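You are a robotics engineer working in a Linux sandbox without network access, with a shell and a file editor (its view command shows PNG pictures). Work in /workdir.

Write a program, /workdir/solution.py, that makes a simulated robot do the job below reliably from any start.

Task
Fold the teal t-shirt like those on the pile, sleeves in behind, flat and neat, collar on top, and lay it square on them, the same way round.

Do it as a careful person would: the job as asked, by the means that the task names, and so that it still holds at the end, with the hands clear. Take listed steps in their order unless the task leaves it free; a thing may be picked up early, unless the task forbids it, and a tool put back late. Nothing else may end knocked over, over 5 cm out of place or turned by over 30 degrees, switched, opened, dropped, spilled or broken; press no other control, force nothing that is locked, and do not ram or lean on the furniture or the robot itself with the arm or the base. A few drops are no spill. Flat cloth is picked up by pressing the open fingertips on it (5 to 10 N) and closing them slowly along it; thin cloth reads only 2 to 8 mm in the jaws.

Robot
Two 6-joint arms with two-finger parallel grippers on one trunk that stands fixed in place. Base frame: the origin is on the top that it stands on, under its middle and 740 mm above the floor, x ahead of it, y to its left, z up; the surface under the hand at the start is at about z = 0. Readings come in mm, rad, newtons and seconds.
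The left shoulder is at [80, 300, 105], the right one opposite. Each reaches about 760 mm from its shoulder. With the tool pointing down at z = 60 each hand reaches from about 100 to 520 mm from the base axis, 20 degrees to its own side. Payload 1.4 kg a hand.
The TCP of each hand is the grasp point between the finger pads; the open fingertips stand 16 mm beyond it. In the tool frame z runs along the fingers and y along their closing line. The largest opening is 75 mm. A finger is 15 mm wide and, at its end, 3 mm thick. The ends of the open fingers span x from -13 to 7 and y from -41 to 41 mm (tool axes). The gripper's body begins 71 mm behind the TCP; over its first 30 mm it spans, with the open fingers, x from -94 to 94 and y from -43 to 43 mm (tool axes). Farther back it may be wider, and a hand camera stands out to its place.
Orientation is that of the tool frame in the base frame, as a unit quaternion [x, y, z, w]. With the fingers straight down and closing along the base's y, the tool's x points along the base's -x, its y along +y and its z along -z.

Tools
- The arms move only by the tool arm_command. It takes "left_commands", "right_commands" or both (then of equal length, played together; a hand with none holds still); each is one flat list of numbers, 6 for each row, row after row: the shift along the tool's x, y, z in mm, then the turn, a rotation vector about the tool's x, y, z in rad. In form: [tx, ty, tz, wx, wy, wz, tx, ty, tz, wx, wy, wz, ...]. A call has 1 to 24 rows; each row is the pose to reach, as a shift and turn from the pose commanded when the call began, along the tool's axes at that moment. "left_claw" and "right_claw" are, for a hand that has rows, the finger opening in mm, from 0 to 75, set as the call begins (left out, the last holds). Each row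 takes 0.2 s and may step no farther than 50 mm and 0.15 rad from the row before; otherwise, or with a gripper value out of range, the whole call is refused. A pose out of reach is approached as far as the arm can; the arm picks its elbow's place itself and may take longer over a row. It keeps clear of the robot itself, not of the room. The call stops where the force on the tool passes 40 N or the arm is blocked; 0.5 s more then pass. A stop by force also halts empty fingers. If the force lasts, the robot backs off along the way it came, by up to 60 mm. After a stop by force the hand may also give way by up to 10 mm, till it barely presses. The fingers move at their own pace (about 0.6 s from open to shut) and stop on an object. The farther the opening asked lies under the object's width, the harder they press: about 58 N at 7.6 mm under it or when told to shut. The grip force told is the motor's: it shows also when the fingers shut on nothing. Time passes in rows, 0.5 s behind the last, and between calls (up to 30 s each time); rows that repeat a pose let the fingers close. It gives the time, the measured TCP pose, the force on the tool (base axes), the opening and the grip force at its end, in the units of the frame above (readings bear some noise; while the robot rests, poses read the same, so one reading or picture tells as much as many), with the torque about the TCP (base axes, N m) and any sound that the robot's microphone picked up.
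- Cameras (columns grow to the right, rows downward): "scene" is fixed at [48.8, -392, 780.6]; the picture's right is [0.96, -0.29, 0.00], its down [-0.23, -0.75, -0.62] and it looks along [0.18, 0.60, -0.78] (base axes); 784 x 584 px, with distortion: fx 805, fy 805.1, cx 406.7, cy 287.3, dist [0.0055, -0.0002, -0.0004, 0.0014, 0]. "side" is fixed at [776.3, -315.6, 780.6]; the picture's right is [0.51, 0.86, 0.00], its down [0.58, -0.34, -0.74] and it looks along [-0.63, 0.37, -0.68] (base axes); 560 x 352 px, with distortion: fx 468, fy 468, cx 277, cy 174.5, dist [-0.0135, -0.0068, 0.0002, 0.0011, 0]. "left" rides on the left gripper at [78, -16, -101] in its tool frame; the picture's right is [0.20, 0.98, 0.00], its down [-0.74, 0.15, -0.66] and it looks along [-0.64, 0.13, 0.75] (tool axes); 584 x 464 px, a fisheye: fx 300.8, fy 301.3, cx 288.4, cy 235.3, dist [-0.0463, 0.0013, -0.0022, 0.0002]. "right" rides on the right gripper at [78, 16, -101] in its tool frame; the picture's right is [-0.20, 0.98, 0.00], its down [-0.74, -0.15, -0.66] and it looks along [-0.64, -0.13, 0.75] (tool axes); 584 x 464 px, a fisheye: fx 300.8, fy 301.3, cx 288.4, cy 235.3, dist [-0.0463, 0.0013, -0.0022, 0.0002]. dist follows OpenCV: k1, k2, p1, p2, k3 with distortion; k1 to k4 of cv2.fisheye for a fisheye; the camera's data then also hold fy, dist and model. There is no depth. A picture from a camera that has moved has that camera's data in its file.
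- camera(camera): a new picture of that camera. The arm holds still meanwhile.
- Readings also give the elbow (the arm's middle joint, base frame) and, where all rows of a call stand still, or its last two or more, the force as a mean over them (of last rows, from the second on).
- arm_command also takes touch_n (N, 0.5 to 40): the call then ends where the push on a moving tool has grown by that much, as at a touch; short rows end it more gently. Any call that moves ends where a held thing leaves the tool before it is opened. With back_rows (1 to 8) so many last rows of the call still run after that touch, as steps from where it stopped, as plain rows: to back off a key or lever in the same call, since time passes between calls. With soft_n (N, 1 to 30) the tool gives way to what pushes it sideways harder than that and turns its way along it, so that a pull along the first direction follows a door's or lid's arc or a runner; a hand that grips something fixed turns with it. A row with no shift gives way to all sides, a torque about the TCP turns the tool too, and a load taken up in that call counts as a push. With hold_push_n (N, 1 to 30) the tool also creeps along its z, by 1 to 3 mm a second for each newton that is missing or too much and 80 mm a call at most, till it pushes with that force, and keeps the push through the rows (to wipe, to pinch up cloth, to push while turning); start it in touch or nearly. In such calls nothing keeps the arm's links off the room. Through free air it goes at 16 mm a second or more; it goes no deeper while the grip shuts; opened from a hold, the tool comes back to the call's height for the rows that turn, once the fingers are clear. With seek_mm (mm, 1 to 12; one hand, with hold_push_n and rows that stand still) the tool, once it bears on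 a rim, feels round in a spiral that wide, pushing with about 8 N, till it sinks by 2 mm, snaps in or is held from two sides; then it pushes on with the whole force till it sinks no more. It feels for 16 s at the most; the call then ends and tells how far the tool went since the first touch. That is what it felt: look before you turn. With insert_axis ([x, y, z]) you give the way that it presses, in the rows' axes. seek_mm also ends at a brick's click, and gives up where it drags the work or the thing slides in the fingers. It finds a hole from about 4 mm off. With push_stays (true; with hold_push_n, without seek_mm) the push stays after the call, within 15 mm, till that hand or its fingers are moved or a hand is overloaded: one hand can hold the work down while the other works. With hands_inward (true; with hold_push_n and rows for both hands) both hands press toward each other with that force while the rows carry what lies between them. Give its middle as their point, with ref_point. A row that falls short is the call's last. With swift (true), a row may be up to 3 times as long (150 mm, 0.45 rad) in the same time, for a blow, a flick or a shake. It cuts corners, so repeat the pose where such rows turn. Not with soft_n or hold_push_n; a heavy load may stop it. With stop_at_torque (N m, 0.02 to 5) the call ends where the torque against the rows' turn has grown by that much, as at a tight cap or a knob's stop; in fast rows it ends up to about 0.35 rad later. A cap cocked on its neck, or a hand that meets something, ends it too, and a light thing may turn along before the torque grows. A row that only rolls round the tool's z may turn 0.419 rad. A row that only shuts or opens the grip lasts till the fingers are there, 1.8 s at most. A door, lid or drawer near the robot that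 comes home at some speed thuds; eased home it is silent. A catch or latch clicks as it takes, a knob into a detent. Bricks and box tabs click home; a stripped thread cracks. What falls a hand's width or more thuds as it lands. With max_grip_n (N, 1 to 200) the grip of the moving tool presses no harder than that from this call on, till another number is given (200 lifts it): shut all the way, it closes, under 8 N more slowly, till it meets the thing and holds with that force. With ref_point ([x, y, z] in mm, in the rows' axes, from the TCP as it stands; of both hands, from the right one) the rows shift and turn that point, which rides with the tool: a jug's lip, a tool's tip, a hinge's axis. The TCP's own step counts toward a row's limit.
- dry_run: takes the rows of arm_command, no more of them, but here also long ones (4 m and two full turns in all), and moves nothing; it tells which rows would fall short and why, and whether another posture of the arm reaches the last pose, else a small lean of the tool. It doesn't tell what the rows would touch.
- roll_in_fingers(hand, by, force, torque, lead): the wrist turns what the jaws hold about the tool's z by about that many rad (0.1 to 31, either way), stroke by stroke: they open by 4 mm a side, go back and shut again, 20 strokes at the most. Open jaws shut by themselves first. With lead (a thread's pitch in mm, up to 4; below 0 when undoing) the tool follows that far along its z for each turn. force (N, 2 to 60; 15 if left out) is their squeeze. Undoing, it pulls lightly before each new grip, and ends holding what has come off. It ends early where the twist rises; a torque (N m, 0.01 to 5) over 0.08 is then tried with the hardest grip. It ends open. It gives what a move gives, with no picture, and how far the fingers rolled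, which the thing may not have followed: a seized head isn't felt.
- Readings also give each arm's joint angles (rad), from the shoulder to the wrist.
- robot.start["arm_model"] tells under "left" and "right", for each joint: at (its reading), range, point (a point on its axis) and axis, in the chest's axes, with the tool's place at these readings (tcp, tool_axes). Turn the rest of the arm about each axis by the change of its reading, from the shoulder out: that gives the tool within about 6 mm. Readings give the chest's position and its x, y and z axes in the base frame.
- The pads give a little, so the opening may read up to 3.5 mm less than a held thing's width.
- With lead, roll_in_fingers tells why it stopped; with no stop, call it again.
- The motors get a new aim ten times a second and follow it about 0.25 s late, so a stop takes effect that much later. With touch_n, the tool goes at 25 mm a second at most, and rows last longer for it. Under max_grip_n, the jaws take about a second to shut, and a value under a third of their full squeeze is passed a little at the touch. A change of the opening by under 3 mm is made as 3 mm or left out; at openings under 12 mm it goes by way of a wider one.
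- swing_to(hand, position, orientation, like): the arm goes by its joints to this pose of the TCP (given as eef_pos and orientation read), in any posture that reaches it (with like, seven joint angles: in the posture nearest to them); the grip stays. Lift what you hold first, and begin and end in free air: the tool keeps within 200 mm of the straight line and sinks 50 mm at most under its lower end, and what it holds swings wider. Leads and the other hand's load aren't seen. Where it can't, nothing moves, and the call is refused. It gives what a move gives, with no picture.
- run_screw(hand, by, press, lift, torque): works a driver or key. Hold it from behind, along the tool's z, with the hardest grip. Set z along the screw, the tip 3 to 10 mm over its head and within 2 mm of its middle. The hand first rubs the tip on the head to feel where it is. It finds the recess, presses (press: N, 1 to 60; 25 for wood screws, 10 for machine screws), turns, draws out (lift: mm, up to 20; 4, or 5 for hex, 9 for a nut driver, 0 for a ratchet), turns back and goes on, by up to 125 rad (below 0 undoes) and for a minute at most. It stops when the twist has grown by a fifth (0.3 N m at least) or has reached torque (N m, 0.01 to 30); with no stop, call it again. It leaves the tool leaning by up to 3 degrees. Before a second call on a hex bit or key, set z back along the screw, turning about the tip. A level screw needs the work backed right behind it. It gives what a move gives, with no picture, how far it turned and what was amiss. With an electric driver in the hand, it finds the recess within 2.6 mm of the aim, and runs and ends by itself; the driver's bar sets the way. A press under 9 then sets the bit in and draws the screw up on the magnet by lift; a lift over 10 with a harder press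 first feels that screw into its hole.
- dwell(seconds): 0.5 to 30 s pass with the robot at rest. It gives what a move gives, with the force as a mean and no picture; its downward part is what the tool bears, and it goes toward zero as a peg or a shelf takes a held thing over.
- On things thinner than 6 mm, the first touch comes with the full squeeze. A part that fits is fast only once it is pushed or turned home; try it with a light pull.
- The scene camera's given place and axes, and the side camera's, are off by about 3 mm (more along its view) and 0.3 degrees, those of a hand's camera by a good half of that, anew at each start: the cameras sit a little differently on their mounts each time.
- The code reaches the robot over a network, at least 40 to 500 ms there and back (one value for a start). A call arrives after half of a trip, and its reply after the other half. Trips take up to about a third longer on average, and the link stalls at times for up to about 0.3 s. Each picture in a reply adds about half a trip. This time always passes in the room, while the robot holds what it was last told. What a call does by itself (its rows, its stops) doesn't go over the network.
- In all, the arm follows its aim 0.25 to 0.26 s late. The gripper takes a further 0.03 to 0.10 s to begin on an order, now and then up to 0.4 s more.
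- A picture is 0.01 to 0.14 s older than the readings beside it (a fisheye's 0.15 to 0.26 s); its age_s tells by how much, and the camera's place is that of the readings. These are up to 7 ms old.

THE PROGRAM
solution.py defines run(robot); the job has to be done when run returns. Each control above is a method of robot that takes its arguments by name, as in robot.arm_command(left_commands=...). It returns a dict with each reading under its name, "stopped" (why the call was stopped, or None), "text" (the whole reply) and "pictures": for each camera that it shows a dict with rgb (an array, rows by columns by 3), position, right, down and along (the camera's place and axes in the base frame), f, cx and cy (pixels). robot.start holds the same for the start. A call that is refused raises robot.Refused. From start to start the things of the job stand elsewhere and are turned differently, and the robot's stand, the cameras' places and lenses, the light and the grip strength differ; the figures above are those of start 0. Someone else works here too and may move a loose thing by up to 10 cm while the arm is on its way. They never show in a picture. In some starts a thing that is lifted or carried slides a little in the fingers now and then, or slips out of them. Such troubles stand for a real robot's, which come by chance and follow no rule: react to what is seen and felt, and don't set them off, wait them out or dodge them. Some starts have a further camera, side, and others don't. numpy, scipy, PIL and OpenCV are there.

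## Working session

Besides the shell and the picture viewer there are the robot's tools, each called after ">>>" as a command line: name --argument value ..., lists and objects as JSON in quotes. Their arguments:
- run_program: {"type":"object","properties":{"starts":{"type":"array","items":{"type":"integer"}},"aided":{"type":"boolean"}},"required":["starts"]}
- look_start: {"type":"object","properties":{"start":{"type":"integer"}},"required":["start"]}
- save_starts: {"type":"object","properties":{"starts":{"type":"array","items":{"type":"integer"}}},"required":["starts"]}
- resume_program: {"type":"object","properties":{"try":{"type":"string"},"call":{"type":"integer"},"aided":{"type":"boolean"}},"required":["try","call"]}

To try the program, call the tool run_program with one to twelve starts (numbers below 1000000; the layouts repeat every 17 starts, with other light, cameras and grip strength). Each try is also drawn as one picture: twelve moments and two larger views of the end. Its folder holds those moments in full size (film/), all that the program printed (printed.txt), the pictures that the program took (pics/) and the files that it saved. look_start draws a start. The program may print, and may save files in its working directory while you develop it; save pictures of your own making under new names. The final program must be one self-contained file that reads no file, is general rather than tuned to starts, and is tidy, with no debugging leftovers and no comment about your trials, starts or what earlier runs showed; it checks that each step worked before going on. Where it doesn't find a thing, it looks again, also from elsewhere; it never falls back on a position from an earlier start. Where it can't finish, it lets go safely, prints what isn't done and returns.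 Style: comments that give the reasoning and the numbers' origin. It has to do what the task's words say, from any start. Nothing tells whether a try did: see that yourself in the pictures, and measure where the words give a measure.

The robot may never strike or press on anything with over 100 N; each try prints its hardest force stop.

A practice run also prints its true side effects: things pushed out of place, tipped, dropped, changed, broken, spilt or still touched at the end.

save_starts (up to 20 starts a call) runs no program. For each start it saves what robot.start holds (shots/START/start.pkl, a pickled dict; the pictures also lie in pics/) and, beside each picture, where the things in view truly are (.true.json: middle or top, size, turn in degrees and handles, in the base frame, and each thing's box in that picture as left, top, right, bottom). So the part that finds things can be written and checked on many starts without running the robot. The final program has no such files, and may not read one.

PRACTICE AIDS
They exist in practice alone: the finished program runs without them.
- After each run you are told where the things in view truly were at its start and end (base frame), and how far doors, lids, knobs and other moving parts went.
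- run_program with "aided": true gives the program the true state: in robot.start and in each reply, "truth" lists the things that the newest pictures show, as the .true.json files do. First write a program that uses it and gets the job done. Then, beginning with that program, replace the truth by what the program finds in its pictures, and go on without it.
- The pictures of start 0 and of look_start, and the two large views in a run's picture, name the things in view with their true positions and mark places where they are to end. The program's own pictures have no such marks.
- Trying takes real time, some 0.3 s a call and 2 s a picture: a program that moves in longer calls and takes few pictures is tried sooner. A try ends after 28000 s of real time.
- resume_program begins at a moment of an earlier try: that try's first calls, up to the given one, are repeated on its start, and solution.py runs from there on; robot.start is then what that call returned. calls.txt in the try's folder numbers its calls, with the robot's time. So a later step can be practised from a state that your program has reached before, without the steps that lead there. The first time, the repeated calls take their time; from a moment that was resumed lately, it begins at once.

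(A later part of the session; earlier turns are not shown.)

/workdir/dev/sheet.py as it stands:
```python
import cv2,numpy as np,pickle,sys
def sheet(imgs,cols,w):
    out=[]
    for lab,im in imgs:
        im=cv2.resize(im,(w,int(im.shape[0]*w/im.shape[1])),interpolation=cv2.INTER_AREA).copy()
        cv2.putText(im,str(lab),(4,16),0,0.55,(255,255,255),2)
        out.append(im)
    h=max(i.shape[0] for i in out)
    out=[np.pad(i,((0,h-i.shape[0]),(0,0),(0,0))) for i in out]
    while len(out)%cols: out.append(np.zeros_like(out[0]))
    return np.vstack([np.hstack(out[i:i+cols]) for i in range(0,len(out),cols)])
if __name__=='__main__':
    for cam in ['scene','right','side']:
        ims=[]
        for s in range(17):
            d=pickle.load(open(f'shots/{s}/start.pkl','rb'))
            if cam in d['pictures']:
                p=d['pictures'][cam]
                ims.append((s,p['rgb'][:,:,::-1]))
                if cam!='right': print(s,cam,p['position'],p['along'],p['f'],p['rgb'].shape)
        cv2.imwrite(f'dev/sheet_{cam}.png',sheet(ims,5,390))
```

```bash
cd /workdir/dev; cat p4_job.py
```

```text
# ---------------------------------------------------------------- the job

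# Poses for look_pose. The first three show the table's middle from postures as different as the
# folds will use, which is what the calibration needs; the others show it farther out.
FIRST_LOOKS = [(15, 330, 125, 35), (55, 170, 130, -35), (30, 400, 100, 10, 20)]
WIDER_LOOKS = [(25, 250, 220, 0, 20), (-20, 250, 220, 0, 10), (-60, 250, 220, 0, 10)]
TWO_PLIES = 2.3     # the jaws read under 2 mm on one ply of the shirt and 2.9 or more on both
EMPTY = 0.8         # and under this on none
TRIES = 3


class Job:
    def __init__(self, robot):
        self.bot = Robot(robot)
        self.arms = self.bot.arms
        self.folded = []        # the sides that lie folded under
        self.shirt = None       # the latest sighting of the shirt
        self.pile = None        # the pile's frame
        self.carrier = None     # the arm nearer to the pile
        self.holding = []       # the ways of the hands that hold cloth
        self.left_to_do = "the shirt is not folded and not on the pile"

    # ---- looking

    def look_around(self, poses):
        views = []
        for pose in poses:
            self.bot.travel({h: look_pose(arm, *pose) for h, arm in self.arms.items()}, claws=dict.fromkeys(HANDS, 0))
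            views += [self.bot.look(h) for h in HANDS]
        return views

    def look_down_on(self, arm, points, lowest=130):
        """One hand looks, with its fingers shut and the other hand out of the way."""
        goals = {h: other.park for h, other in self.arms.items()}
        self.bot.travel({**goals, arm.name: vantage(arm, np.array(points), lowest)}, claws=dict.fromkeys(HANDS, 0))
        return self.bot.look(arm.name)

    def find_shirt(self):
        """Find the spread shirt, and with its known outline calibrate the arms and cameras."""
        views = [View(picture, self.arms.get(camera)) for camera, picture in self.bot.reply["pictures"].items()]
        cameras = list(self.bot.reply["pictures"])
        for poses in (FIRST_LOOKS, FIRST_LOOKS + WIDER_LOOKS):
            views += self.look_around(poses)
            frame, cover = shirt_outline().find(views, rad(np.arange(0, 360, 5)))
            self.shirt = shirt_outline().fit(views, calibrate(views, self.arms, frame))
            note("shirt", self.shirt.frame, cover * 100, self.shirt.match * 100); keep("first", views)  #dev
            if cover > 0.5 and self.shirt.match > 0.6:
                self.bot.mounts.update({c: view.own for c, view in zip(cameras, views) if c in self.bot.mounts})
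                return views
            for arm in self.arms.values():
                arm.error = Arm.ERROR_MEAN.copy()
            cameras = list(self.bot.mounts)
            views = [self.bot.look(c) for c in cameras]
        raise GiveUp("no spread teal shirt was found")

    def survey(self, frame, states):
        """See where the shirt lies now, and in which of these states of folding. If it isn't
        plainly seen near the frame, look again where it seems to be, higher and with all cameras."""
        for attempt in range(TRIES):
            points = [frame.at(u, v, 10) for u in (95, 220, 345) for v in (-100, 0, 100)]
            views = [self.look_down_on(arm, points, 130 + 40 * attempt) for arm in self.arms.values()]
            views += [self.bot.look(c) for c in self.bot.mounts if attempt]
            sightings = []
            for folded in states:
                rough, cover = shirt_outline(folded).find(views, frame.yaw + rad(np.arange(-40, 41, 5)))
                seen = shirt_outline(folded).fit(views, rough)
                sightings.append((seen.match * min(cover / 0.7, 1), seen, folded))
                note("  survey", folded, seen.frame, cover * 100, seen.match * 100, [seen.loose_corners(s)[:, 1].round() for s in folded])  #dev
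            score, seen, folded = max(sightings, key=lambda s: s[0])
            keep("a%d" % (len(states[0]) - 1), views); picture("a%d" % (len(states[0]) - 1), views, seen.frame, (-60, 500), (-280, 280), 10); true_corners(self.bot, seen.frame)  #dev
            near = length(seen.frame.at(220, 0) - frame.at(220, 0)) < 60
            if score > (0.6 if near and attempt < TRIES - 1 else 0.45) and (near or attempt):
                self.shirt, self.folded = seen, folded
                return
            frame = seen.frame if score > 0.2 else frame
        raise GiveUp("the shirt no longer lies flat enough to be folded")

    def pile_in(self, views):
        """The pile's frame in these views, and whether it is sure. The collar's notch and the
        sloping shoulders tell its ends apart: the wrong way round misses by 1 mm more on average."""
        frame, cover = PILE.find(views, rad(np.arange(0, 180, 6)))
        both = [PILE.fit(views, frame.moved(turn=turn)) for turn in (0, np.pi)]
        miss = [np.minimum(abs(seen.misses), 8).sum() / max(len(seen.misses), 1) for seen in both]
        seen = both[np.argmin(miss)]
        note("  pile", seen.frame, cover * 100, seen.match * 100, np.array(miss) * 10)  #dev
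        if cover < 0.2:     # the print's yellow sun covers less than that
            return None, False
        return (seen.frame, abs(miss[0] - miss[1]) > 0.4) if seen.match > 0.7 else (frame, False)

    def pile_views(self, frame, z):
        """Two views from the carrying hand; what its fingers hide in one shows in the other."""
        return [self.look_down_on(self.carrier, [frame.at(u, v, z) for u, v in (
            (-125, -105), (125, 105), (0, 0), (125 * s, -105 * s), (125 * s, 0), (0, -105 * s))], 150) for s in (-1, 1)]

    def find_pile(self, guess):
        for _ in range(TRIES + 1):
            if guess is None:
                views = self.look_around(WIDER_LOOKS) + [self.bot.look(c) for c in self.bot.mounts]
                guess = self.pile_in(views)[0]
                continue
            self.carrier = min(self.arms.values(), key=lambda arm: length(arm.base - guess.origin))
            frame, sure = self.pile_in(self.pile_views(guess, PILE_TOP))
            if sure and length(frame.origin - guess.origin) < 60:
                self.pile = frame
                return
            guess = frame
        raise GiveUp("the pile was not found")

    def shirt_moved(self, hands):
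        """A last look before a pinch, for someone may have moved the shirt since the survey."""
        views = [self.bot.look(c) for c in (*hands, "scene")]
        seen = self.shirt.outline.stiff().fit(views, self.shirt.frame)
        note("  hover", seen.shift(self.shirt.frame), seen.match * 100, len(seen.misses))  #dev
        return seen.match < 0.45 or seen.shift(self.shirt.frame) > 18

    # ---- handling cloth

    def approach(self, plans, opening):
        """Go to hover over the first plan's pinch that the robot's own check passes too."""
        for plan in islice(plans, 6):
            there = self.bot.travel({w.name: hover(w.poses[0]) for w in plan}, claws={w.name: opening for w in plan})
            rows = {w.name: [w.arm.for_motors(p) for p in w.poses[::len(w.poses) // 24 + 1]] for w in plan}
            note(" plan", there, [(w.name, round(w.cost), w.poses[0][0].round().tolist(), round(np.degrees(bearing(-w.poses[0][1][:, 0]))), round(np.degrees(np.arccos(min(1, -w.poses[0][1][2, 2]))))) for w in plan])  #dev
            if there and "fall short" not in self.bot.robot.dry_run(**self.bot.commands(rows))["text"]:
                return plan
        raise GiveUp("the hands can't reach the places to pinch")

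    def pinch(self, plan, opening, newtons):
        """Press the open fingertips on the cloth and shut them along it. A hand that gets less
        than the shirt's front and back tries again, pressing harder."""
        todo, self.holding = list(plan), list(plan)
        for push in np.linspace(newtons, 10, TRIES):
            rows = self.bot.rows({w.name: [raised(w.poses[0], 18), raised(w.poses[0], 7)] for w in todo}, 20)
            for w in todo:
                above, pressing = rows[w.name][-1], w.arm.pressing(w.poses[0], push)
                rows[w.name] += [between(above, pressing, t) for t in (0.35, 0.7, 1)]
            if not self.bot.play(rows):
                break
            self.bot.hold(rows, claws=dict.fromkeys(rows, 0))
            note("   shut", [(w.name, (w.arm.pose[0] - w.poses[0][0]).round().tolist(), w.arm.gap, float(w.arm.force[2])) for w in todo])  #dev
            todo = [w for w in todo if w.arm.gap < TWO_PLIES]
            if not todo:
                return True
            self.bot.move({w.name: [raised(w.poses[0], 18)] for w in todo}, step=6, claws={w.name: opening for w in todo}, rest=2)
        self.let_go()
        return False

    def follow(self, plan, first, last, step=32, rest=0):
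        """Run the ways' poses first to last. True if that went through with the cloth still held."""
        whole = self.bot.move({w.name: w.poses[first:last] for w in plan}, step, rest=rest)
        return whole and all(w.arm.gap > EMPTY for w in plan)

    def got_to(self, way, first, last):
        """The number of the pose at which a hand was stopped."""
        return first + int(np.argmin([length(p - way.arm.pose[0]) for p, _ in way.poses[first:last]]))

    def put_back(self, plan, last):
        """Lay the cloth down again along the way it came, so that it lies as it lay."""
        at = self.got_to(plan[0], 0, last)
        self.bot.move({w.name: w.poses[at:0:-1] + [raised(w.poses[0], 5)] for w in plan}, 32)
        self.let_go()

    def let_go(self, out=None):
        """Open just enough to free the cloth, since the fingers lie in its fold, and draw out."""
        hands = [w.name for w in self.holding]
        out = out or {w.name: [hover(w.arm.pose)] for w in self.holding}
        self.holding = []
        self.bot.hold(hands, claws=dict.fromkeys(hands, 28))
        self.bot.move(out, 30)

    def lay_down(self, plan, first):
        """The way's end. A stop is no reason to leave the cloth in the air: it goes on from there."""
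        if not self.follow(plan, first, -2):
            self.follow(plan, self.got_to(plan[0], first, -2), -2)
        note("   down", [(w.name, (w.arm.pose[0] - w.poses[-3][0]).round().tolist(), w.arm.gap) for w in plan], self.bot.reply["clock"])  #dev
        self.let_go({w.name: w.poses[-2:] for w in plan})

    # ---- the steps

    def fold_side(self):
        frame, pinches = self.shirt.frame, SIDE_PINCHES.copy()
        if self.folded:
            # what the first side came out too wide or narrow, the second makes up for in part
            side, goal = -self.folded[0], frame
            widths = abs(self.shirt.loose_corners(-side)[:, 1])
            pinches[:, 1] += np.clip(0.7 * (np.array(FOLDED)[:, 1] - widths), -8, 8)
        else:
            side, goal = first_fold(self.arms, frame, self.pile, Carry(self.carrier, self.pile))
        note("side", side, (frame.local(goal.at(217, 0)) - [217, 0]).round(), np.degrees(wrap(goal.yaw - frame.yaw)), pinches[:, 1], self.bot.reply["clock"])  #dev
        plan = self.approach(side_folds(self.arms, frame, side, goal, pinches), SIDE_OPENING)
        if self.shirt_moved(HANDS) or not self.pinch(plan, SIDE_OPENING, 7):
            return self.survey(frame, [self.folded])
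        top = int(np.argmax([p[2] for p, _ in plan[1].poses])) + 1
        if not self.follow(plan, 1, top):
            self.put_back(plan, top)
            return self.survey(frame, [self.folded])
        self.lay_down(plan, top)
        self.survey(goal, [self.folded + [side], self.folded])

    def carry(self):
        """Fold the strip in half on its way to the pile. True once it is let go there."""
        self.find_pile(self.pile)
        strip = self.shirt.axis()
        note("carry", strip, self.bot.reply["clock"])  #dev
        plan = self.approach(([way] for way in Carry(self.carrier, self.pile).ways(strip)), Carry.OPENING)
        way = plan[0]
        note("   grip flip %d pitch %.0f" % (way.grip // 11 * 2 - 1, Carry.PITCHES[way.grip]), ' '.join('%d/%d' % x if x[1] else '%d' % x[0] for x in way.info))  #dev
        if self.shirt_moved([way.name]) or not self.pinch(plan, Carry.OPENING, 8):
            self.survey(strip, [self.folded])
            return False
        # the pauses and the slower rows let the hanging shirt's swing die down
        if not (self.follow(plan, 1, way.lifted, rest=2) and self.follow(plan, way.lifted, way.over, 22, rest=3)):
            self.put_back(plan, way.over)
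            self.survey(strip, [self.folded])
            return False
        way = self.follow_pile(way, strip)
        self.lay_down([way], way.over)
        return True

    def follow_pile(self, way, strip):
        """The pile shows beside the hanging shirt. If it has been moved, go on to its new place."""
        views = [self.bot.look(way.name), self.bot.look("scene")]
        seen = PILE.fit(views, self.pile)
        note("  over", self.pile.local(seen.frame.origin), np.degrees(seen.frame.yaw - self.pile.yaw), seen.match * 100, len(seen.misses)); keep("over", views)  #dev
        if seen.match > 0.5 and seen.shift(self.pile) < 20:
            return way
        rough, cover = PILE.find(views, self.pile.yaw + rad(np.arange(-40, 41, 5)))
        seen = PILE.fit(views, rough)
        if cover < 0.3 or seen.match < 0.6 or seen.shift(self.pile) < 20:
            return way
        self.pile = seen.frame
        for other in Carry(way.arm, self.pile).ways(strip):
            if other.grip == way.grip:
                self.follow([other], other.over - 1, other.over, 22, rest=3)
                return other
        self.put_back([way], way.over)
        raise GiveUp("the pile was moved out of the hand's reach")

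    def faults(self):
        """What is amiss with the packet on the pile, by the measures of a neat fold."""
        views = self.pile_views(self.pile, 52)
        seen = PACKET.fit(views, self.pile)
        corners = self.pile.local([seen.frame.at(u, v) for u, v in seen.outline.corners[:, :2]])
        low, high = corners.min(0), corners.max(0)
        keep("end", views); picture("end", views, self.pile, (-200, 200), (-200, 200), 60, seen); true_corners(self.bot, self.pile)  #dev
        note("RESULT", low, high, "near", seen.outline.corners[PACKET.corners[:, 0] < -100, :2].round().tolist(), "turn", np.degrees(wrap(seen.axis().yaw - self.pile.yaw)), "match", seen.match * 100, "out", int(np.sum(seen.misses > 15)), self.bot.reply["clock"])  #dev
        checks = [(seen.match > 0.6, "the shirt does not lie as a smooth, square packet on the pile"),
                  (abs(high - low - PILE_SIZE).max() < 25, "the packet's size is over 25 mm from the pile's"),
                  (abs(np.r_[high - PILE_SIZE / 2, low + PILE_SIZE / 2]).max() < 25, "an edge is over 25 mm from the pile's"),
                  (np.mean(seen.misses > 15) < 0.03, "cloth sticks out of the packet")]
        return [fault for good, fault in checks if not good]

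    def work(self):
        views = self.find_shirt()
        self.find_pile(self.pile_in(views)[0])
        for _ in range(3 + TRIES):      # three steps, and some that have to be done again
            if len(self.folded) < 2:
                self.fold_side()
                self.left_to_do = "%d of 2 sides are folded, and the shirt is not on the pile" % len(self.folded)
            elif self.carry():
                self.left_to_do = "the shirt is laid on the pile but not checked"
                self.left_to_do = "; ".join(self.faults())
                return
        raise GiveUp("the cloth could not be kept hold of")

    def finish(self):
        """Put down what is still held, and take the hands clear."""
        if self.holding:
            self.bot.move({w.name: [w.arm.eased(raised(w.arm.pose, min(PILE_TOP + 30 - w.arm.pose[0][2], 0)))]
                           for w in self.holding}, 25)
            self.let_go()
        self.bot.travel({h: arm.park for h, arm in self.arms.items()})


def run(robot):
    begin(robot)  #dev
    job = Job(robot)
    try:
        job.work()
    except (GiveUp, robot.Refused) as reason:
        job.left_to_do += " (%s)" % reason
    finally:
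        try:
            job.finish()
        except robot.Refused as reason:
            print("The hands could not be drawn back:", reason)
    print("Not done: " + job.left_to_do if job.left_to_do else "The shirt lies folded on the pile.")
```

```bash
cd /workdir/dev; sed -n 300,356p p1_base.py; sed -n 1,25p p2_see.py; cat sum.sh; cat ms.py; cat off.py | head -40; cat t23.py
```

```text
    def hold(self, hands, claws):
        return self.play({h: [self.arms[h].aim] for h in hands}, claws)

    def sweep(self, legs):
        """Rows that take each hand by its joints from one aim to another: in reach throughout."""
        ends = {h: [self.arms[h].solve(aim) for aim in leg] for h, leg in legs.items()}
        ways = {h: self.arms[h].forward(np.linspace(*ends[h], 41))[:2] for h in legs}
        n = int(max(max(length(np.diff(tips - TIP * R[..., 2], axis=0)).max() / 47,
                        length(rotvec(R[1:] @ R[:-1].swapaxes(1, 2))).max() / 0.14)
                    for tips, R in ways.values()) * 40) + 1
        return {h: list(zip(*self.arms[h].forward(np.linspace(*ends[h], n + 1)[1:-1])[:2])) + [legs[h][1]]
                if n > 1 else [legs[h][1]] for h in legs}

    def room(self, rows):
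        """The least gap that rows leave between the arms, to the mast, and over cloth and pile."""
        balls = []
        for h, arm in self.arms.items():
            tips, turns = zip(*rows.get(h, [arm.aim]))
            balls.append(arm.balls((np.array(tips), np.array(turns))))
        low = min(min(p[2] for p, _ in way) - min(way[0][0][2], way[-1][0][2], 90) + 15 for way in rows.values())
        return min(apart(*balls).min(), low, *(arm.free(b).min() for arm, b in zip(self.arms.values(), balls)))

    def travel(self, goals, claws=None):
        """Take empty hands to true poses, straight or with one or both first drawing back."""
        now = {h: self.arms[h].aim for h in goals}
        aims = {h: self.arms[h].for_motors(pose) for h, pose in goals.items()}
        back = {h: self.arms[h].for_motors(self.arms[h].park) for h in goals}
        high = {h: self.arms[h].eased(raised(between(now[h], aims[h], 0.5), 70)) for h in goals}
        vias = [[], [high], *([{**now, h: back[h]}, {**aims, h: back[h]}] for h in goals), [back]]
        if not all(self.arms[h].reaches(high[h]) for h in goals):
            del vias[1]
        best = (-np.inf, None)
        for via in vias:
            stops = [now, *via, aims]
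            legs = [self.sweep({h: (a[h], b[h]) for h in goals}) for a, b in zip(stops, stops[1:])]
            rows = {h: [row for leg in legs for row in leg[h]] for h in goals}
            gap = self.room(rows)
            if gap > best[0]:
                best = (gap, rows)
            if gap > min(15, self.room({h: [aims[h]] for h in goals}) - 2, self.room({h: [now[h]] for h in goals}) - 2):
                break
        whole = self.play(best[1], claws)
        self.settle(goals)
        return whole

    def settle(self, hands):
        """In free air a lasting gap between aim and reading is sag or lost count: take it over."""
        for h in hands:
            arm = self.arms[h]
            arm.aim = between(arm.aim, arm.reading, 0.5)

    def look(self, camera):
        reply = self.robot.camera(camera=camera)
        self.seen = reply.get("truth")  #dev
        view = View(reply["pictures"][camera], self.arms.get(camera))
        view.own += self.mounts.get(camera, 0)
        return view


# ---------------------------------------------------------------- seeing

class View:
    """A picture, sorted into teal cloth, yellow cloth and bare top, with its camera."""

    def __init__(self, picture, arm=None):
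        self.picture, self.arm = picture, arm
        self.place = np.array(picture["position"], float)
        self.axes = np.array([picture[k] for k in ("right", "down", "along")], float)
        self.error_map = arm.error_map(arm.q) if arm else None
        self.own = np.zeros(6)      # this picture's own shift and turn, beyond its arm's error
        r, g, b = cv2.split(cv2.GaussianBlur(picture["rgb"].astype(np.float32), (0, 0), 0.8))
        total = r + g + b + 30      # the 30 keeps the grain of dark parts from counting as colour
        # Shares of the brightness hold under shadows and exposure. Green less red: teal 0.1 to
        # 0.3, the top -0.08 to -0.2, the robot near 0. Green less blue: yellow over 0.2.
        self.green, self.warm, self.bright = (g - r) / total, (g - b) / total, total
        self.teal = (self.green > 0.06) & (self.warm > -0.05) & (total > 95)
        self.yellow = (self.warm + self.green > 0.125) & (self.green < 0.02) & (total > 150)
        self.bare = (self.green < -0.055) & (self.warm + self.green < 0.07) & (total > 110)

    def camera(self):
        """The camera's true place and axes."""
        e = self.own.copy()
cd /workdir; for d in runs/$1_start*; do n=${d##*start}; python3 - $d/log.txt $n <<'P'
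import sys,re
L=open(sys.argv[1]).read().split('\n'); n=int(sys.argv[2]); g=lambda k:[l for l in L if l.strip().startswith(k)]
sq=lambda s:re.sub(r'\s+',' ',s).replace('.]',']').replace('. ',' ').replace('[ ','[').replace('array','').replace('(','').replace(')','')
sv=[l for l in g('survey') if re.match(r'\s*survey \[-?1, -?1\]',l)]
gaps=[re.findall(r'\], ([\d.]+), ',l) for l in g('shut')]
print(n,'L%d'%(n%17),*[sq(l) for l in g('variant')],sq(g('side')[0])[5:].rsplit('[',1)[0] if g('side') else '','| strip',sq(sv[-1].split('deg)')[1]) if sv else '','| gap',' '.join('/'.join(x) for x in gaps),'|',sq(g('grip')[-1])[5:] if g('grip') else '')
for l in g('RESULT'): print('     ',sq(l)[7:],'top',*re.findall(r'top ([\d.]+)',g('own')[-1] if g('own') else ''))
for l in L:
    if re.search('cut short|Not done|Error',l): print('     !',l[:200])
P
done
# contact sheet of one file from every start of a run: ms.py RUN cols width file [file...]
import sys,cv2,glob,os,numpy as np
sys.path.insert(0,'/workdir/dev')
from sheet import sheet
run=sys.argv[1]; cols=int(sys.argv[2]); w=int(sys.argv[3])
ds=sorted(glob.glob(f'/workdir/runs/{run}_start*'),key=lambda d:int(d.split('start')[-1].split('_')[0]))
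only=os.environ.get('S'); 
if only: ds=[d for d in ds if d.split('start')[-1] in only.split(',')]
items=[]
for d in ds:
    for p in sys.argv[4:]:
        idx=-1
        if '@' in p: p,idx=p.split('@'); idx=int(idx)
        fs=sorted(glob.glob(f'{d}/{p}'))
        try: im=cv2.imread(fs[idx]); nm=os.path.basename(fs[idx])[:-4]
        except IndexError: im=None
        if im is None: continue
        c=os.environ.get('C')
        if c: x0,y0,x1,y1=map(int,c.split(',')); im=im[y0:y1,x0:x1]
        items.append((d.split('start')[-1]+' '+nm,im))
cv2.imwrite('/workdir/dev/v.png',sheet(items,cols,w))
# offline helper: loads the library and a saved start
import pickle,glob,sys,numpy as np,time
G={}
def lib():
    src=''.join(open(f).read() for f in sorted(glob.glob('/workdir/dev/p[1-8]_*.py')))
    exec(compile(src,'lib','exec'),G); return G
class Fake:
    def __init__(s,n): s.start=pickle.load(open(f'/workdir/shots/{n}/start.pkl','rb'))
LAY={0:((152,-191),50,(498,-328),55),1:((112,108),-7,(381,-321),-17),2:((130,75),1,(316,-400),28),3:((122,62),-6.5,(309,-384),7),4:((178,28),15,(348,-330),24),5:((160,151),-11.5,(295,-350),-8),6:((107,-126),18,(261,-517),-26),7:((226,-108),57,(423,-302),74),8:((165,82),2,(352,-386),22),9:((156,14),18,(365,-392),-10),10:((108,-17),11.5,(287,-400),-28),11:((160,0),17,(299,-408),14),12:((151,-200),56,(421,-280),66),13:((161,-45),40,(475,-335),77),14:((174,164),-20,(318,-377),-8),15:((159,132),-19,(271,-352),25),16:((156,22),-12,(338,-437),5)}
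import pickle,glob,sys,cv2,numpy as np
from sheet import sheet
items=[]
for d in sorted(glob.glob('/workdir/runs/%s_start*'%sys.argv[1])):
    try: V=pickle.load(open(d+'/over.pkl','rb'))
    except: continue
    im=V[int(sys.argv[2])][0]['rgb'][...,::-1]
    items.append((d[-3:],im.copy()))
cv2.imwrite('v.png',sheet(items,4,400))
```

>>> run_program --starts '[615,632,649,666,616,633,650,667,618,635,652,669]' --aided true

```text
start 615: the program ran to its end; ended at 122 s after 66 calls; force stops 0; side effects: none; picture: runs/032_start615/film.png
truly, at the start (base frame, mm): teal t-shirt middle [352.0, 36.0, 2.0], its own corners (two of the hem, then the upper outer ends) [[141.0, 228.0, 2.0], [103.0, -103.0, 2.0], [437.0, -227.0, 3.0], [494.0, 274.0, 3.0]], the middle of its top edge [554.0, 13.0, 2.0], 100% lying open; folded yellow t-shirt middle [309.0, -384.0, 31.0], turned -83.0 degrees; folded red t-shirt middle [322.0, -386.0, 10.0], turned -85.0 degrees; starch tin middle [620.0, 470.0, 159.0], turned -90.0 degrees; button tin middle [620.0, -510.0, 146.0], turned -90.0 degrees; soap tin middle [620.0, 600.0, 139.0], turned -90.0 degrees
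truly, at the end (base frame, mm): teal t-shirt middle [302.0, -390.0, 58.0], its own corners (two of the hem, then the upper outer ends) [[360.0, -376.0, 45.0], [366.0, -412.0, 46.0], [371.0, -368.0, 44.0], [376.0, -413.0, 59.0]], the middle of its top edge [416.0, -357.0, 51.0], 28% lying open; folded yellow t-shirt middle [309.0, -384.0, 31.0], turned -83.0 degrees; folded red t-shirt middle [322.0, -386.0, 10.0], turned -85.0 degrees; starch tin middle [620.0, 470.0, 159.0], turned -90.0 degrees; button tin middle [620.0, -510.0, 146.0], turned -90.0 degrees

start 632: the program ran to its end; ended at 119 s after 66 calls; force stops 0; side effects: none; picture: runs/032_start632/film.png
truly, at the start (base frame, mm): teal t-shirt middle [352.0, 36.0, 2.0], its own corners (two of the hem, then the upper outer ends) [[141.0, 228.0, 2.0], [103.0, -103.0, 2.0], [437.0, -227.0, 3.0], [494.0, 274.0, 3.0]], the middle of its top edge [554.0, 13.0, 2.0], 100% lying open; folded yellow t-shirt middle [309.0, -384.0, 31.0], turned -83.0 degrees; folded red t-shirt middle [322.0, -386.0, 10.0], turned -85.0 degrees; starch tin middle [620.0, 470.0, 159.0], turned -90.0 degrees; button tin middle [620.0, -510.0, 146.0], turned -90.0 degrees; soap tin middle [620.0, 600.0, 139.0], turned -90.0 degrees
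truly, at the end (base frame, mm): teal t-shirt middle [295.0, -383.0, 60.0], its own corners (two of the hem, then the upper outer ends) [[340.0, -377.0, 44.0], [351.0, -361.0, 51.0], [353.0, -346.0, 56.0], [360.0, -401.0, 64.0]], the middle of its top edge [408.0, -373.0, 43.0], 27% lying open; folded yellow t-shirt middle [309.0, -384.0, 31.0], turned -83.0 degrees; folded red t-shirt middle [322.0, -386.0, 10.0], turned -85.0 degrees; starch tin middle [620.0, 470.0, 159.0], turned -90.0 degrees; soap tin middle [620.0, 600.0, 139.0], turned -90.0 degrees

start 649: the program ran to its end; ended at 113 s after 66 calls; force stops 0; side effects: none; picture: runs/032_start649/film.png
truly, at the start (base frame, mm): teal t-shirt middle [352.0, 36.0, 2.0], its own corners (two of the hem, then the upper outer ends) [[141.0, 228.0, 2.0], [103.0, -103.0, 2.0], [437.0, -227.0, 3.0], [494.0, 274.0, 3.0]], the middle of its top edge [554.0, 13.0, 2.0], 100% lying open; folded yellow t-shirt middle [309.0, -384.0, 31.0], turned -83.0 degrees; folded red t-shirt middle [322.0, -386.0, 10.0], turned -85.0 degrees; starch tin middle [620.0, 470.0, 159.0], turned -90.0 degrees; button tin middle [620.0, -510.0, 146.0], turned -90.0 degrees; soap tin middle [620.0, 600.0, 139.0], turned -90.0 degrees
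truly, at the end (base frame, mm): teal t-shirt middle [298.0, -398.0, 57.0], its own corners (two of the hem, then the upper outer ends) [[358.0, -404.0, 52.0], [368.0, -378.0, 54.0], [379.0, -362.0, 45.0], [371.0, -437.0, 67.0]], the middle of its top edge [414.0, -376.0, 54.0], 27% lying open; folded yellow t-shirt middle [309.0, -384.0, 31.0], turned -83.0 degrees; folded red t-shirt middle [322.0, -386.0, 10.0], turned -85.0 degrees; starch tin middle [620.0, 470.0, 159.0], turned -90.0 degrees; button tin middle [620.0, -510.0, 146.0], turned -90.0 degrees

start 666: the program ran to its end; ended at 134 s after 66 calls; force stops 0; side effects: none; picture: runs/032_start666/film.png
truly, at the start (base frame, mm): teal t-shirt middle [352.0, 36.0, 2.0], its own corners (two of the hem, then the upper outer ends) [[141.0, 228.0, 2.0], [103.0, -103.0, 2.0], [437.0, -227.0, 3.0], [494.0, 274.0, 3.0]], the middle of its top edge [554.0, 13.0, 2.0], 100% lying open; folded yellow t-shirt middle [309.0, -384.0, 31.0], turned -83.0 degrees; folded red t-shirt middle [322.0, -386.0, 10.0], turned -85.0 degrees; starch tin middle [620.0, 470.0, 159.0], turned -90.0 degrees; button tin middle [620.0, -510.0, 146.0], turned -90.0 degrees; soap tin middle [620.0, 600.0, 139.0], turned -90.0 degrees
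truly, at the end (base frame, mm): teal t-shirt middle [300.0, -390.0, 57.0], its own corners (two of the hem, then the upper outer ends) [[360.0, -411.0, 52.0], [354.0, -356.0, 54.0], [370.0, -338.0, 43.0], [375.0, -436.0, 64.0]], the middle of its top edge [417.0, -384.0, 43.0], 27% lying open; folded yellow t-shirt middle [309.0, -384.0, 31.0], turned -83.0 degrees; folded red t-shirt middle [322.0, -386.0, 10.0], turned -85.0 degrees; starch tin middle [620.0, 470.0, 159.0], turned -90.0 degrees; button tin middle [620.0, -510.0, 146.0], turned -90.0 degrees; soap tin middle [620.0, 600.0, 139.0], turned -90.0 degrees

start 616: the program ran to its end; ended at 122 s after 66 calls; force stops 0; side effects: none; picture: runs/032_start616/film.png
truly, at the start (base frame, mm): teal t-shirt middle [402.0, 90.0, 2.0], its own corners (two of the hem, then the upper outer ends) [[134.0, 189.0, 2.0], [223.0, -132.0, 2.0], [579.0, -123.0, 3.0], [445.0, 363.0, 3.0]], the middle of its top edge [597.0, 143.0, 2.0], 100% lying open; folded yellow t-shirt middle [348.0, -330.0, 31.0], turned -66.0 degrees; folded red t-shirt middle [360.0, -333.0, 10.0], turned -69.0 degrees; button tin middle [670.0, -460.0, 146.0], turned -90.0 degrees; starch tin middle [670.0, 520.0, 159.0], turned -90.0 degrees; soap tin middle [670.0, 650.0, 139.0], turned -90.0 degrees
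truly, at the end (base frame, mm): teal t-shirt middle [338.0, -338.0, 60.0], its own corners (two of the hem, then the upper outer ends) [[390.0, -327.0, 51.0], [398.0, -322.0, 49.0], [393.0, -291.0, 53.0], [418.0, -365.0, 58.0]], the middle of its top edge [447.0, -295.0, 43.0], 26% lying open; folded yellow t-shirt middle [348.0, -330.0, 31.0], turned -66.0 degrees; folded red t-shirt middle [360.0, -333.0, 10.0], turned -69.0 degrees; button tin middle [670.0, -460.0, 146.0], turned -90.0 degrees; starch tin middle [670.0, 520.0, 159.0], turned -90.0 degrees

start 633: the program ran to its end; ended at 101 s after 66 calls; force stops 0; side effects: none; picture: runs/032_start633/film.png
truly, at the start (base frame, mm): teal t-shirt middle [402.0, 90.0, 2.0], its own corners (two of the hem, then the upper outer ends) [[134.0, 189.0, 2.0], [223.0, -132.0, 2.0], [579.0, -123.0, 3.0], [445.0, 363.0, 3.0]], the middle of its top edge [597.0, 143.0, 2.0], 100% lying open; folded yellow t-shirt middle [348.0, -330.0, 31.0], turned -66.0 degrees; folded red t-shirt middle [360.0, -333.0, 10.0], turned -69.0 degrees; button tin middle [670.0, -460.0, 146.0], turned -90.0 degrees; starch tin middle [670.0, 520.0, 159.0], turned -90.0 degrees; soap tin middle [670.0, 650.0, 139.0], turned -90.0 degrees
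truly, at the end (base frame, mm): teal t-shirt middle [344.0, -343.0, 57.0], its own corners (two of the hem, then the upper outer ends) [[401.0, -315.0, 52.0], [416.0, -323.0, 57.0], [399.0, -320.0, 59.0], [427.0, -348.0, 67.0]], the middle of its top edge [453.0, -314.0, 43.0], 28% lying open; folded yellow t-shirt middle [348.0, -330.0, 31.0], turned -66.0 degrees; folded red t-shirt middle [360.0, -333.0, 10.0], turned -69.0 degrees; button tin middle [670.0, -460.0, 146.0], turned -90.0 degrees; starch tin middle [670.0, 520.0, 159.0], turned -90.0 degrees

start 650: the program ran to its end; ended at 107 s after 66 calls; force stops 0; side effects: none; picture: runs/032_start650/film.png
truly, at the start (base frame, mm): teal t-shirt middle [402.0, 90.0, 2.0], its own corners (two of the hem, then the upper outer ends) [[134.0, 189.0, 2.0], [223.0, -132.0, 2.0], [579.0, -123.0, 3.0], [445.0, 363.0, 3.0]], the middle of its top edge [597.0, 143.0, 2.0], 100% lying open; folded yellow t-shirt middle [348.0, -330.0, 31.0], turned -66.0 degrees; folded red t-shirt middle [360.0, -333.0, 10.0], turned -69.0 degrees; button tin middle [670.0, -460.0, 146.0], turned -90.0 degrees; starch tin middle [670.0, 520.0, 159.0], turned -90.0 degrees; soap tin middle [670.0, 650.0, 139.0], turned -90.0 degrees
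truly, at the end (base frame, mm): teal t-shirt middle [341.0, -340.0, 57.0], its own corners (two of the hem, then the upper outer ends) [[396.0, -325.0, 49.0], [394.0, -301.0, 51.0], [411.0, -297.0, 44.0], [424.0, -362.0, 57.0]], the middle of its top edge [450.0, -294.0, 43.0], 27% lying open; folded yellow t-shirt middle [348.0, -330.0, 31.0], turned -66.0 degrees; folded red t-shirt middle [360.0, -333.0, 10.0], turned -69.0 degrees; button tin middle [670.0, -460.0, 146.0], turned -90.0 degrees; starch tin middle [670.0, 520.0, 159.0], turned -90.0 degrees

start 667: the program ran to its end; ended at 120 s after 66 calls; force stops 0; side effects: none; picture: runs/032_start667/film.png
truly, at the start (base frame, mm): teal t-shirt middle [402.0, 90.0, 2.0], its own corners (two of the hem, then the upper outer ends) [[134.0, 189.0, 2.0], [223.0, -132.0, 2.0], [579.0, -123.0, 3.0], [445.0, 363.0, 3.0]], the middle of its top edge [597.0, 143.0, 2.0], 100% lying open; folded yellow t-shirt middle [348.0, -330.0, 31.0], turned -66.0 degrees; folded red t-shirt middle [360.0, -333.0, 10.0], turned -69.0 degrees; button tin middle [670.0, -460.0, 146.0], turned -90.0 degrees; starch tin middle [670.0, 520.0, 159.0], turned -90.0 degrees; soap tin middle [670.0, 650.0, 139.0], turned -90.0 degrees
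truly, at the end (base frame, mm): teal t-shirt middle [339.0, -330.0, 59.0], its own corners (two of the hem, then the upper outer ends) [[398.0, -313.0, 56.0], [383.0, -271.0, 53.0], [383.0, -273.0, 57.0], [412.0, -333.0, 60.0]], the middle of its top edge [444.0, -286.0, 60.0], 25% lying open; folded yellow t-shirt middle [348.0, -330.0, 31.0], turned -66.0 degrees; folded red t-shirt middle [360.0, -333.0, 10.0], turned -69.0 degrees; button tin middle [670.0, -460.0, 146.0], turned -90.0 degrees; starch tin middle [670.0, 520.0, 159.0], turned -90.0 degrees

start 618: the program ran to its end; ended at 130 s after 66 calls; force stops 0; side effects: none; picture: runs/032_start618/film.png
truly, at the start (base frame, mm): teal t-shirt middle [328.0, -55.0, 2.0], its own corners (two of the hem, then the upper outer ends) [[56.0, 32.0, 2.0], [159.0, -285.0, 2.0], [514.0, -260.0, 3.0], [359.0, 220.0, 3.0]], the middle of its top edge [521.0, 7.0, 2.0], 100% lying open; starch tin middle [570.0, 370.0, 159.0], turned -90.0 degrees; soap tin middle [570.0, 500.0, 139.0], turned -90.0 degrees; folded yellow t-shirt middle [261.0, -517.0, 31.0], turned -116.0 degrees; folded red t-shirt middle [265.0, -524.0, 10.0], turned -119.0 degrees; button tin middle [570.0, -610.0, 146.0], turned -90.0 degrees
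truly, at the end (base frame, mm): teal t-shirt middle [247.0, -526.0, 61.0], its own corners (two of the hem, then the upper outer ends) [[306.0, -532.0, 47.0], [285.0, -571.0, 62.0], [309.0, -531.0, 57.0], [299.0, -589.0, 60.0]], the middle of its top edge [329.0, -608.0, 59.0], 27% lying open; folded yellow t-shirt middle [261.0, -517.0, 31.0], turned -116.0 degrees; folded red t-shirt middle [265.0, -524.0, 10.0], turned -119.0 degrees; starch tin middle [570.0, 370.0, 159.0], turned -90.0 degrees; soap tin middle [570.0, 500.0, 139.0], turned -90.0 degrees; button tin middle [570.0, -610.0, 146.0], turned -90.0 degrees

start 635: the program ran to its end; ended at 102 s after 66 calls; force stops 0; side effects: none; picture: runs/032_start635/film.png
truly, at the start (base frame, mm): teal t-shirt middle [328.0, -55.0, 2.0], its own corners (two of the hem, then the upper outer ends) [[56.0, 32.0, 2.0], [159.0, -285.0, 2.0], [514.0, -260.0, 3.0], [359.0, 220.0, 3.0]], the middle of its top edge [521.0, 7.0, 2.0], 100% lying open; starch tin middle [570.0, 370.0, 159.0], turned -90.0 degrees; soap tin middle [570.0, 500.0, 139.0], turned -90.0 degrees; folded yellow t-shirt middle [261.0, -517.0, 31.0], turned -116.0 degrees; folded red t-shirt middle [265.0, -524.0, 10.0], turned -119.0 degrees; button tin middle [570.0, -610.0, 146.0], turned -90.0 degrees
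truly, at the end (base frame, mm): teal t-shirt middle [255.0, -521.0, 58.0], its own corners (two of the hem, then the upper outer ends) [[291.0, -546.0, 50.0], [303.0, -550.0, 47.0], [328.0, -547.0, 43.0], [313.0, -582.0, 60.0]], the middle of its top edge [365.0, -580.0, 48.0], 29% lying open; folded yellow t-shirt middle [261.0, -517.0, 31.0], turned -116.0 degrees; folded red t-shirt middle [265.0, -524.0, 10.0], turned -119.0 degrees; starch tin middle [570.0, 370.0, 159.0], turned -90.0 degrees; soap tin middle [570.0, 500.0, 139.0], turned -90.0 degrees; button tin middle [570.0, -610.0, 146.0], turned -90.0 degrees

start 652: the program ran to its end; ended at 110 s after 66 calls; force stops 0; side effects: none; picture: runs/032_start652/film.png
truly, at the start (base frame, mm): teal t-shirt middle [328.0, -55.0, 2.0], its own corners (two of the hem, then the upper outer ends) [[56.0, 32.0, 2.0], [159.0, -285.0, 2.0], [514.0, -260.0, 3.0], [359.0, 220.0, 3.0]], the middle of its top edge [521.0, 7.0, 2.0], 100% lying open; starch tin middle [570.0, 370.0, 159.0], turned -90.0 degrees; soap tin middle [570.0, 500.0, 139.0], turned -90.0 degrees; folded yellow t-shirt middle [261.0, -517.0, 31.0], turned -116.0 degrees; folded red t-shirt middle [265.0, -524.0, 10.0], turned -119.0 degrees; button tin middle [570.0, -610.0, 146.0], turned -90.0 degrees
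truly, at the end (base frame, mm): teal t-shirt middle [249.0, -520.0, 58.0], its own corners (two of the hem, then the upper outer ends) [[298.0, -563.0, 56.0], [320.0, -544.0, 52.0], [323.0, -549.0, 53.0], [282.0, -586.0, 61.0]], the middle of its top edge [343.0, -583.0, 49.0], 26% lying open; folded yellow t-shirt middle [261.0, -517.0, 31.0], turned -116.0 degrees; folded red t-shirt middle [265.0, -524.0, 10.0], turned -119.0 degrees; starch tin middle [570.0, 370.0, 159.0], turned -90.0 degrees; soap tin middle [570.0, 500.0, 139.0], turned -90.0 degrees; button tin middle [570.0, -610.0, 146.0], turned -90.0 degrees

start 669: the program ran to its end; ended at 123 s after 69 calls; force stops 0; side effects: none; picture: runs/032_start669/film.png
truly, at the start (base frame, mm): teal t-shirt middle [328.0, -55.0, 2.0], its own corners (two of the hem, then the upper outer ends) [[56.0, 32.0, 2.0], [159.0, -285.0, 2.0], [514.0, -260.0, 3.0], [359.0, 220.0, 3.0]], the middle of its top edge [521.0, 7.0, 2.0], 100% lying open; starch tin middle [570.0, 370.0, 159.0], turned -90.0 degrees; soap tin middle [570.0, 500.0, 139.0], turned -90.0 degrees; folded yellow t-shirt middle [261.0, -517.0, 31.0], turned -116.0 degrees; folded red t-shirt middle [265.0, -524.0, 10.0], turned -119.0 degrees; button tin middle [570.0, -610.0, 146.0], turned -90.0 degrees
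truly, at the end (base frame, mm): teal t-shirt middle [252.0, -515.0, 59.0], its own corners (two of the hem, then the upper outer ends) [[304.0, -557.0, 58.0], [324.0, -526.0, 51.0], [326.0, -505.0, 55.0], [305.0, -570.0, 68.0]], the middle of its top edge [342.0, -582.0, 59.0], 25% lying open; folded yellow t-shirt middle [261.0, -517.0, 31.0], turned -116.0 degrees; folded red t-shirt middle [265.0, -524.0, 10.0], turned -119.0 degrees; starch tin middle [570.0, 370.0, 159.0], turned -90.0 degrees; soap tin middle [570.0, 500.0, 139.0], turned -90.0 degrees; button tin middle [570.0, -610.0, 146.0], turned -90.0 degrees
```

```bash
cd /workdir/dev; sh sum.sh 032; python3 ms.py 032 4 400 end.png
```

```text
615 L3 variant 0 -1 [-0 -120] 20.0  | strip  84.26866 86.6 [[-68., -92], [72., 89]] | gap 3.9/3.4 3.6/3.0 6.2 |  flip -1 pitch -6 0 10 30 40 30 20 30 20
      [-117.2 -95.2] [115.4 107.5] near [[-105.0, -86.0], [-112.0, 80.0]] turn 3.6 match 84.8 out 0 119.7 top 80.0
616 L4 variant 0 -1 [-0 -60] 5.0  | strip  79.73466 85.4 [[-72., -89], [71., 86]] | gap 3.4/3.4 3.9/4.2 6.2 |  flip -1 pitch 6 10 30 40 30 30 20 40 30
      [-117.9 -89 ] [112.5 84.8] near [[-107.0, -77.0], [-112.0, 72.0]] turn -0.3 match 86.4 out 0 119.3 top 83.0
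618 L6 variant 0 -1 [0 0] 0.0  | strip  84.42573 83.5 [[-70., -91], [72., 96]] | gap 3.8/3.8 3.2/3.4 4.1 |  flip -1 pitch 0 0 20 30 40 30 20 40 40
      [-119.2 -112.1] [108.8 79.8] near [[-102.0, -88.0], [-100.0, 79.0]] turn -4.1 match 86.2 out 0 126.3 top 91.0
632 L3 variant 1 -1 [0 -90] 25.0  | strip  82.13181 83.0 [[-70., -89], [68., 90]] | gap 4.2/2.9 3.6/3.6 7.0 |  flip -1 pitch 0 60 80 80 80 80 70 30 20
      [-123.1 -81.9] [107.4 97 ] near [[-104.0, -80.0], [-112.0, 70.0]] turn 0.7 match 85.2 out 0 116.8 top 85.0
633 L4 variant 1 -1 [0 -30] 5.0  | strip  82.99035 85.8 [[-70., -89], [71., 97]] | gap 3.7/3.4 3.1/2.9 6.1 |  flip -1 pitch -6 60 80 80 80 80 70 40 30
      [-127.5 -99.5] [116 85] near [[-113.0, -93.0], [-107.0, 73.0]] turn -0.3 match 87.7 out 0 98.8 top 79.0
635 L6 variant 1 -1 [0 -0] 0.0  | strip  85.01041 87.0 [[-66., -91], [64., 93]] | gap 2.9/3.1 3.8/4.0 6.3 |  flip -1 pitch -6 60 80 80 80 80 70 50 40
      [-117.8 -100.9] [122.6 100.9] near [[-121.0, -69.0], [-119.0, 74.0]] turn -0.2 match 80.9 out 0 99.5 top 81.0
649 L3 variant 2 -1 [-0 -90] 25.0  | strip  85.382034 86.7 [[-63., -92], [64., 92]] | gap 3.5/3.5 3.5/3.1 6.6 |  flip -1 pitch 0 0 20 30 40 30 20 30 20
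      [-123.5 -100.5] [111.3 90.1] near [[-108.0, -88.0], [-114.0, 69.0]] turn 1.3 match 85.4 out 0 110.9 top 78.0
650 L4 variant 2 -1 [0 -30] 10.0  | strip  83.59961 87.7 [[-61., -92], [60., 88]] | gap 4.0/3.4 3.5/4.2 7.7 |  flip -1 pitch 0 10 20 40 40 30 20 40 30
      [-121.5 -98.6] [115.7 85.7] near [[-114.0, -77.0], [-115.0, 67.0]] turn -1.0 match 86.9 out 0 105.5 top 79.0
652 L6 variant 2 -1 [0 0] 0.0  | strip  76.87228 82.4 [[-57., -91], [58., 93]] | gap 3.7/3.1 4.8/3.7 8.2 |  flip -1 pitch 0 0 20 30 40 30 20 40 40
      [-120.2 -102.9] [109.4 85.1] near [[-106.0, -66.0], [-111.0, 82.0]] turn -2.8 match 80.6 out 0 107.3 top 83.0
666 L3 variant 3 -1 [0 -90] 25.0  | strip  84.635025 88.4 [[-57., -96], [56., 91]] | gap 4.1/3.3 3.7/3.7 8.1 |  flip -1 pitch 0 60 80 80 80 80 70 30 20
      [-119.2 -100.4] [112.8 83.6] near [[-106.0, -77.0], [-113.0, 70.0]] turn -3.6 match 84.0 out 0 130.7 top 78.0
667 L4 variant 3 -1 [-0 -30] 5.0  | strip  80.52939 87.0 [[-54., -95], [52., 94]] | gap 4.1/3.6 3.4/3.8 8.4 |  flip -1 pitch -6 60 80 80 80 80 70 40 30
      [-117.7 -76.4] [112.1 90.6] near [[-105.0, -75.0], [-109.0, 72.0]] turn 2.6 match 84.4 out 2 117.8 top 89.0
669 L6 variant 3 -1 [0 0] 0.0  | strip  82.164825 85.9 [[-61., -91], [59., 94]] | gap 4.3/3.4 2.0/4.0 3.4 7.7 |  flip -1 pitch 0 60 80 80 80 80 70 50 40
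      [-119.2 -85 ] [108.6 93 ] near [[-112.0, -81.0], [-99.0, 76.0]] turn 1.8 match 79.2 out 1 119.9 top 87.0
```

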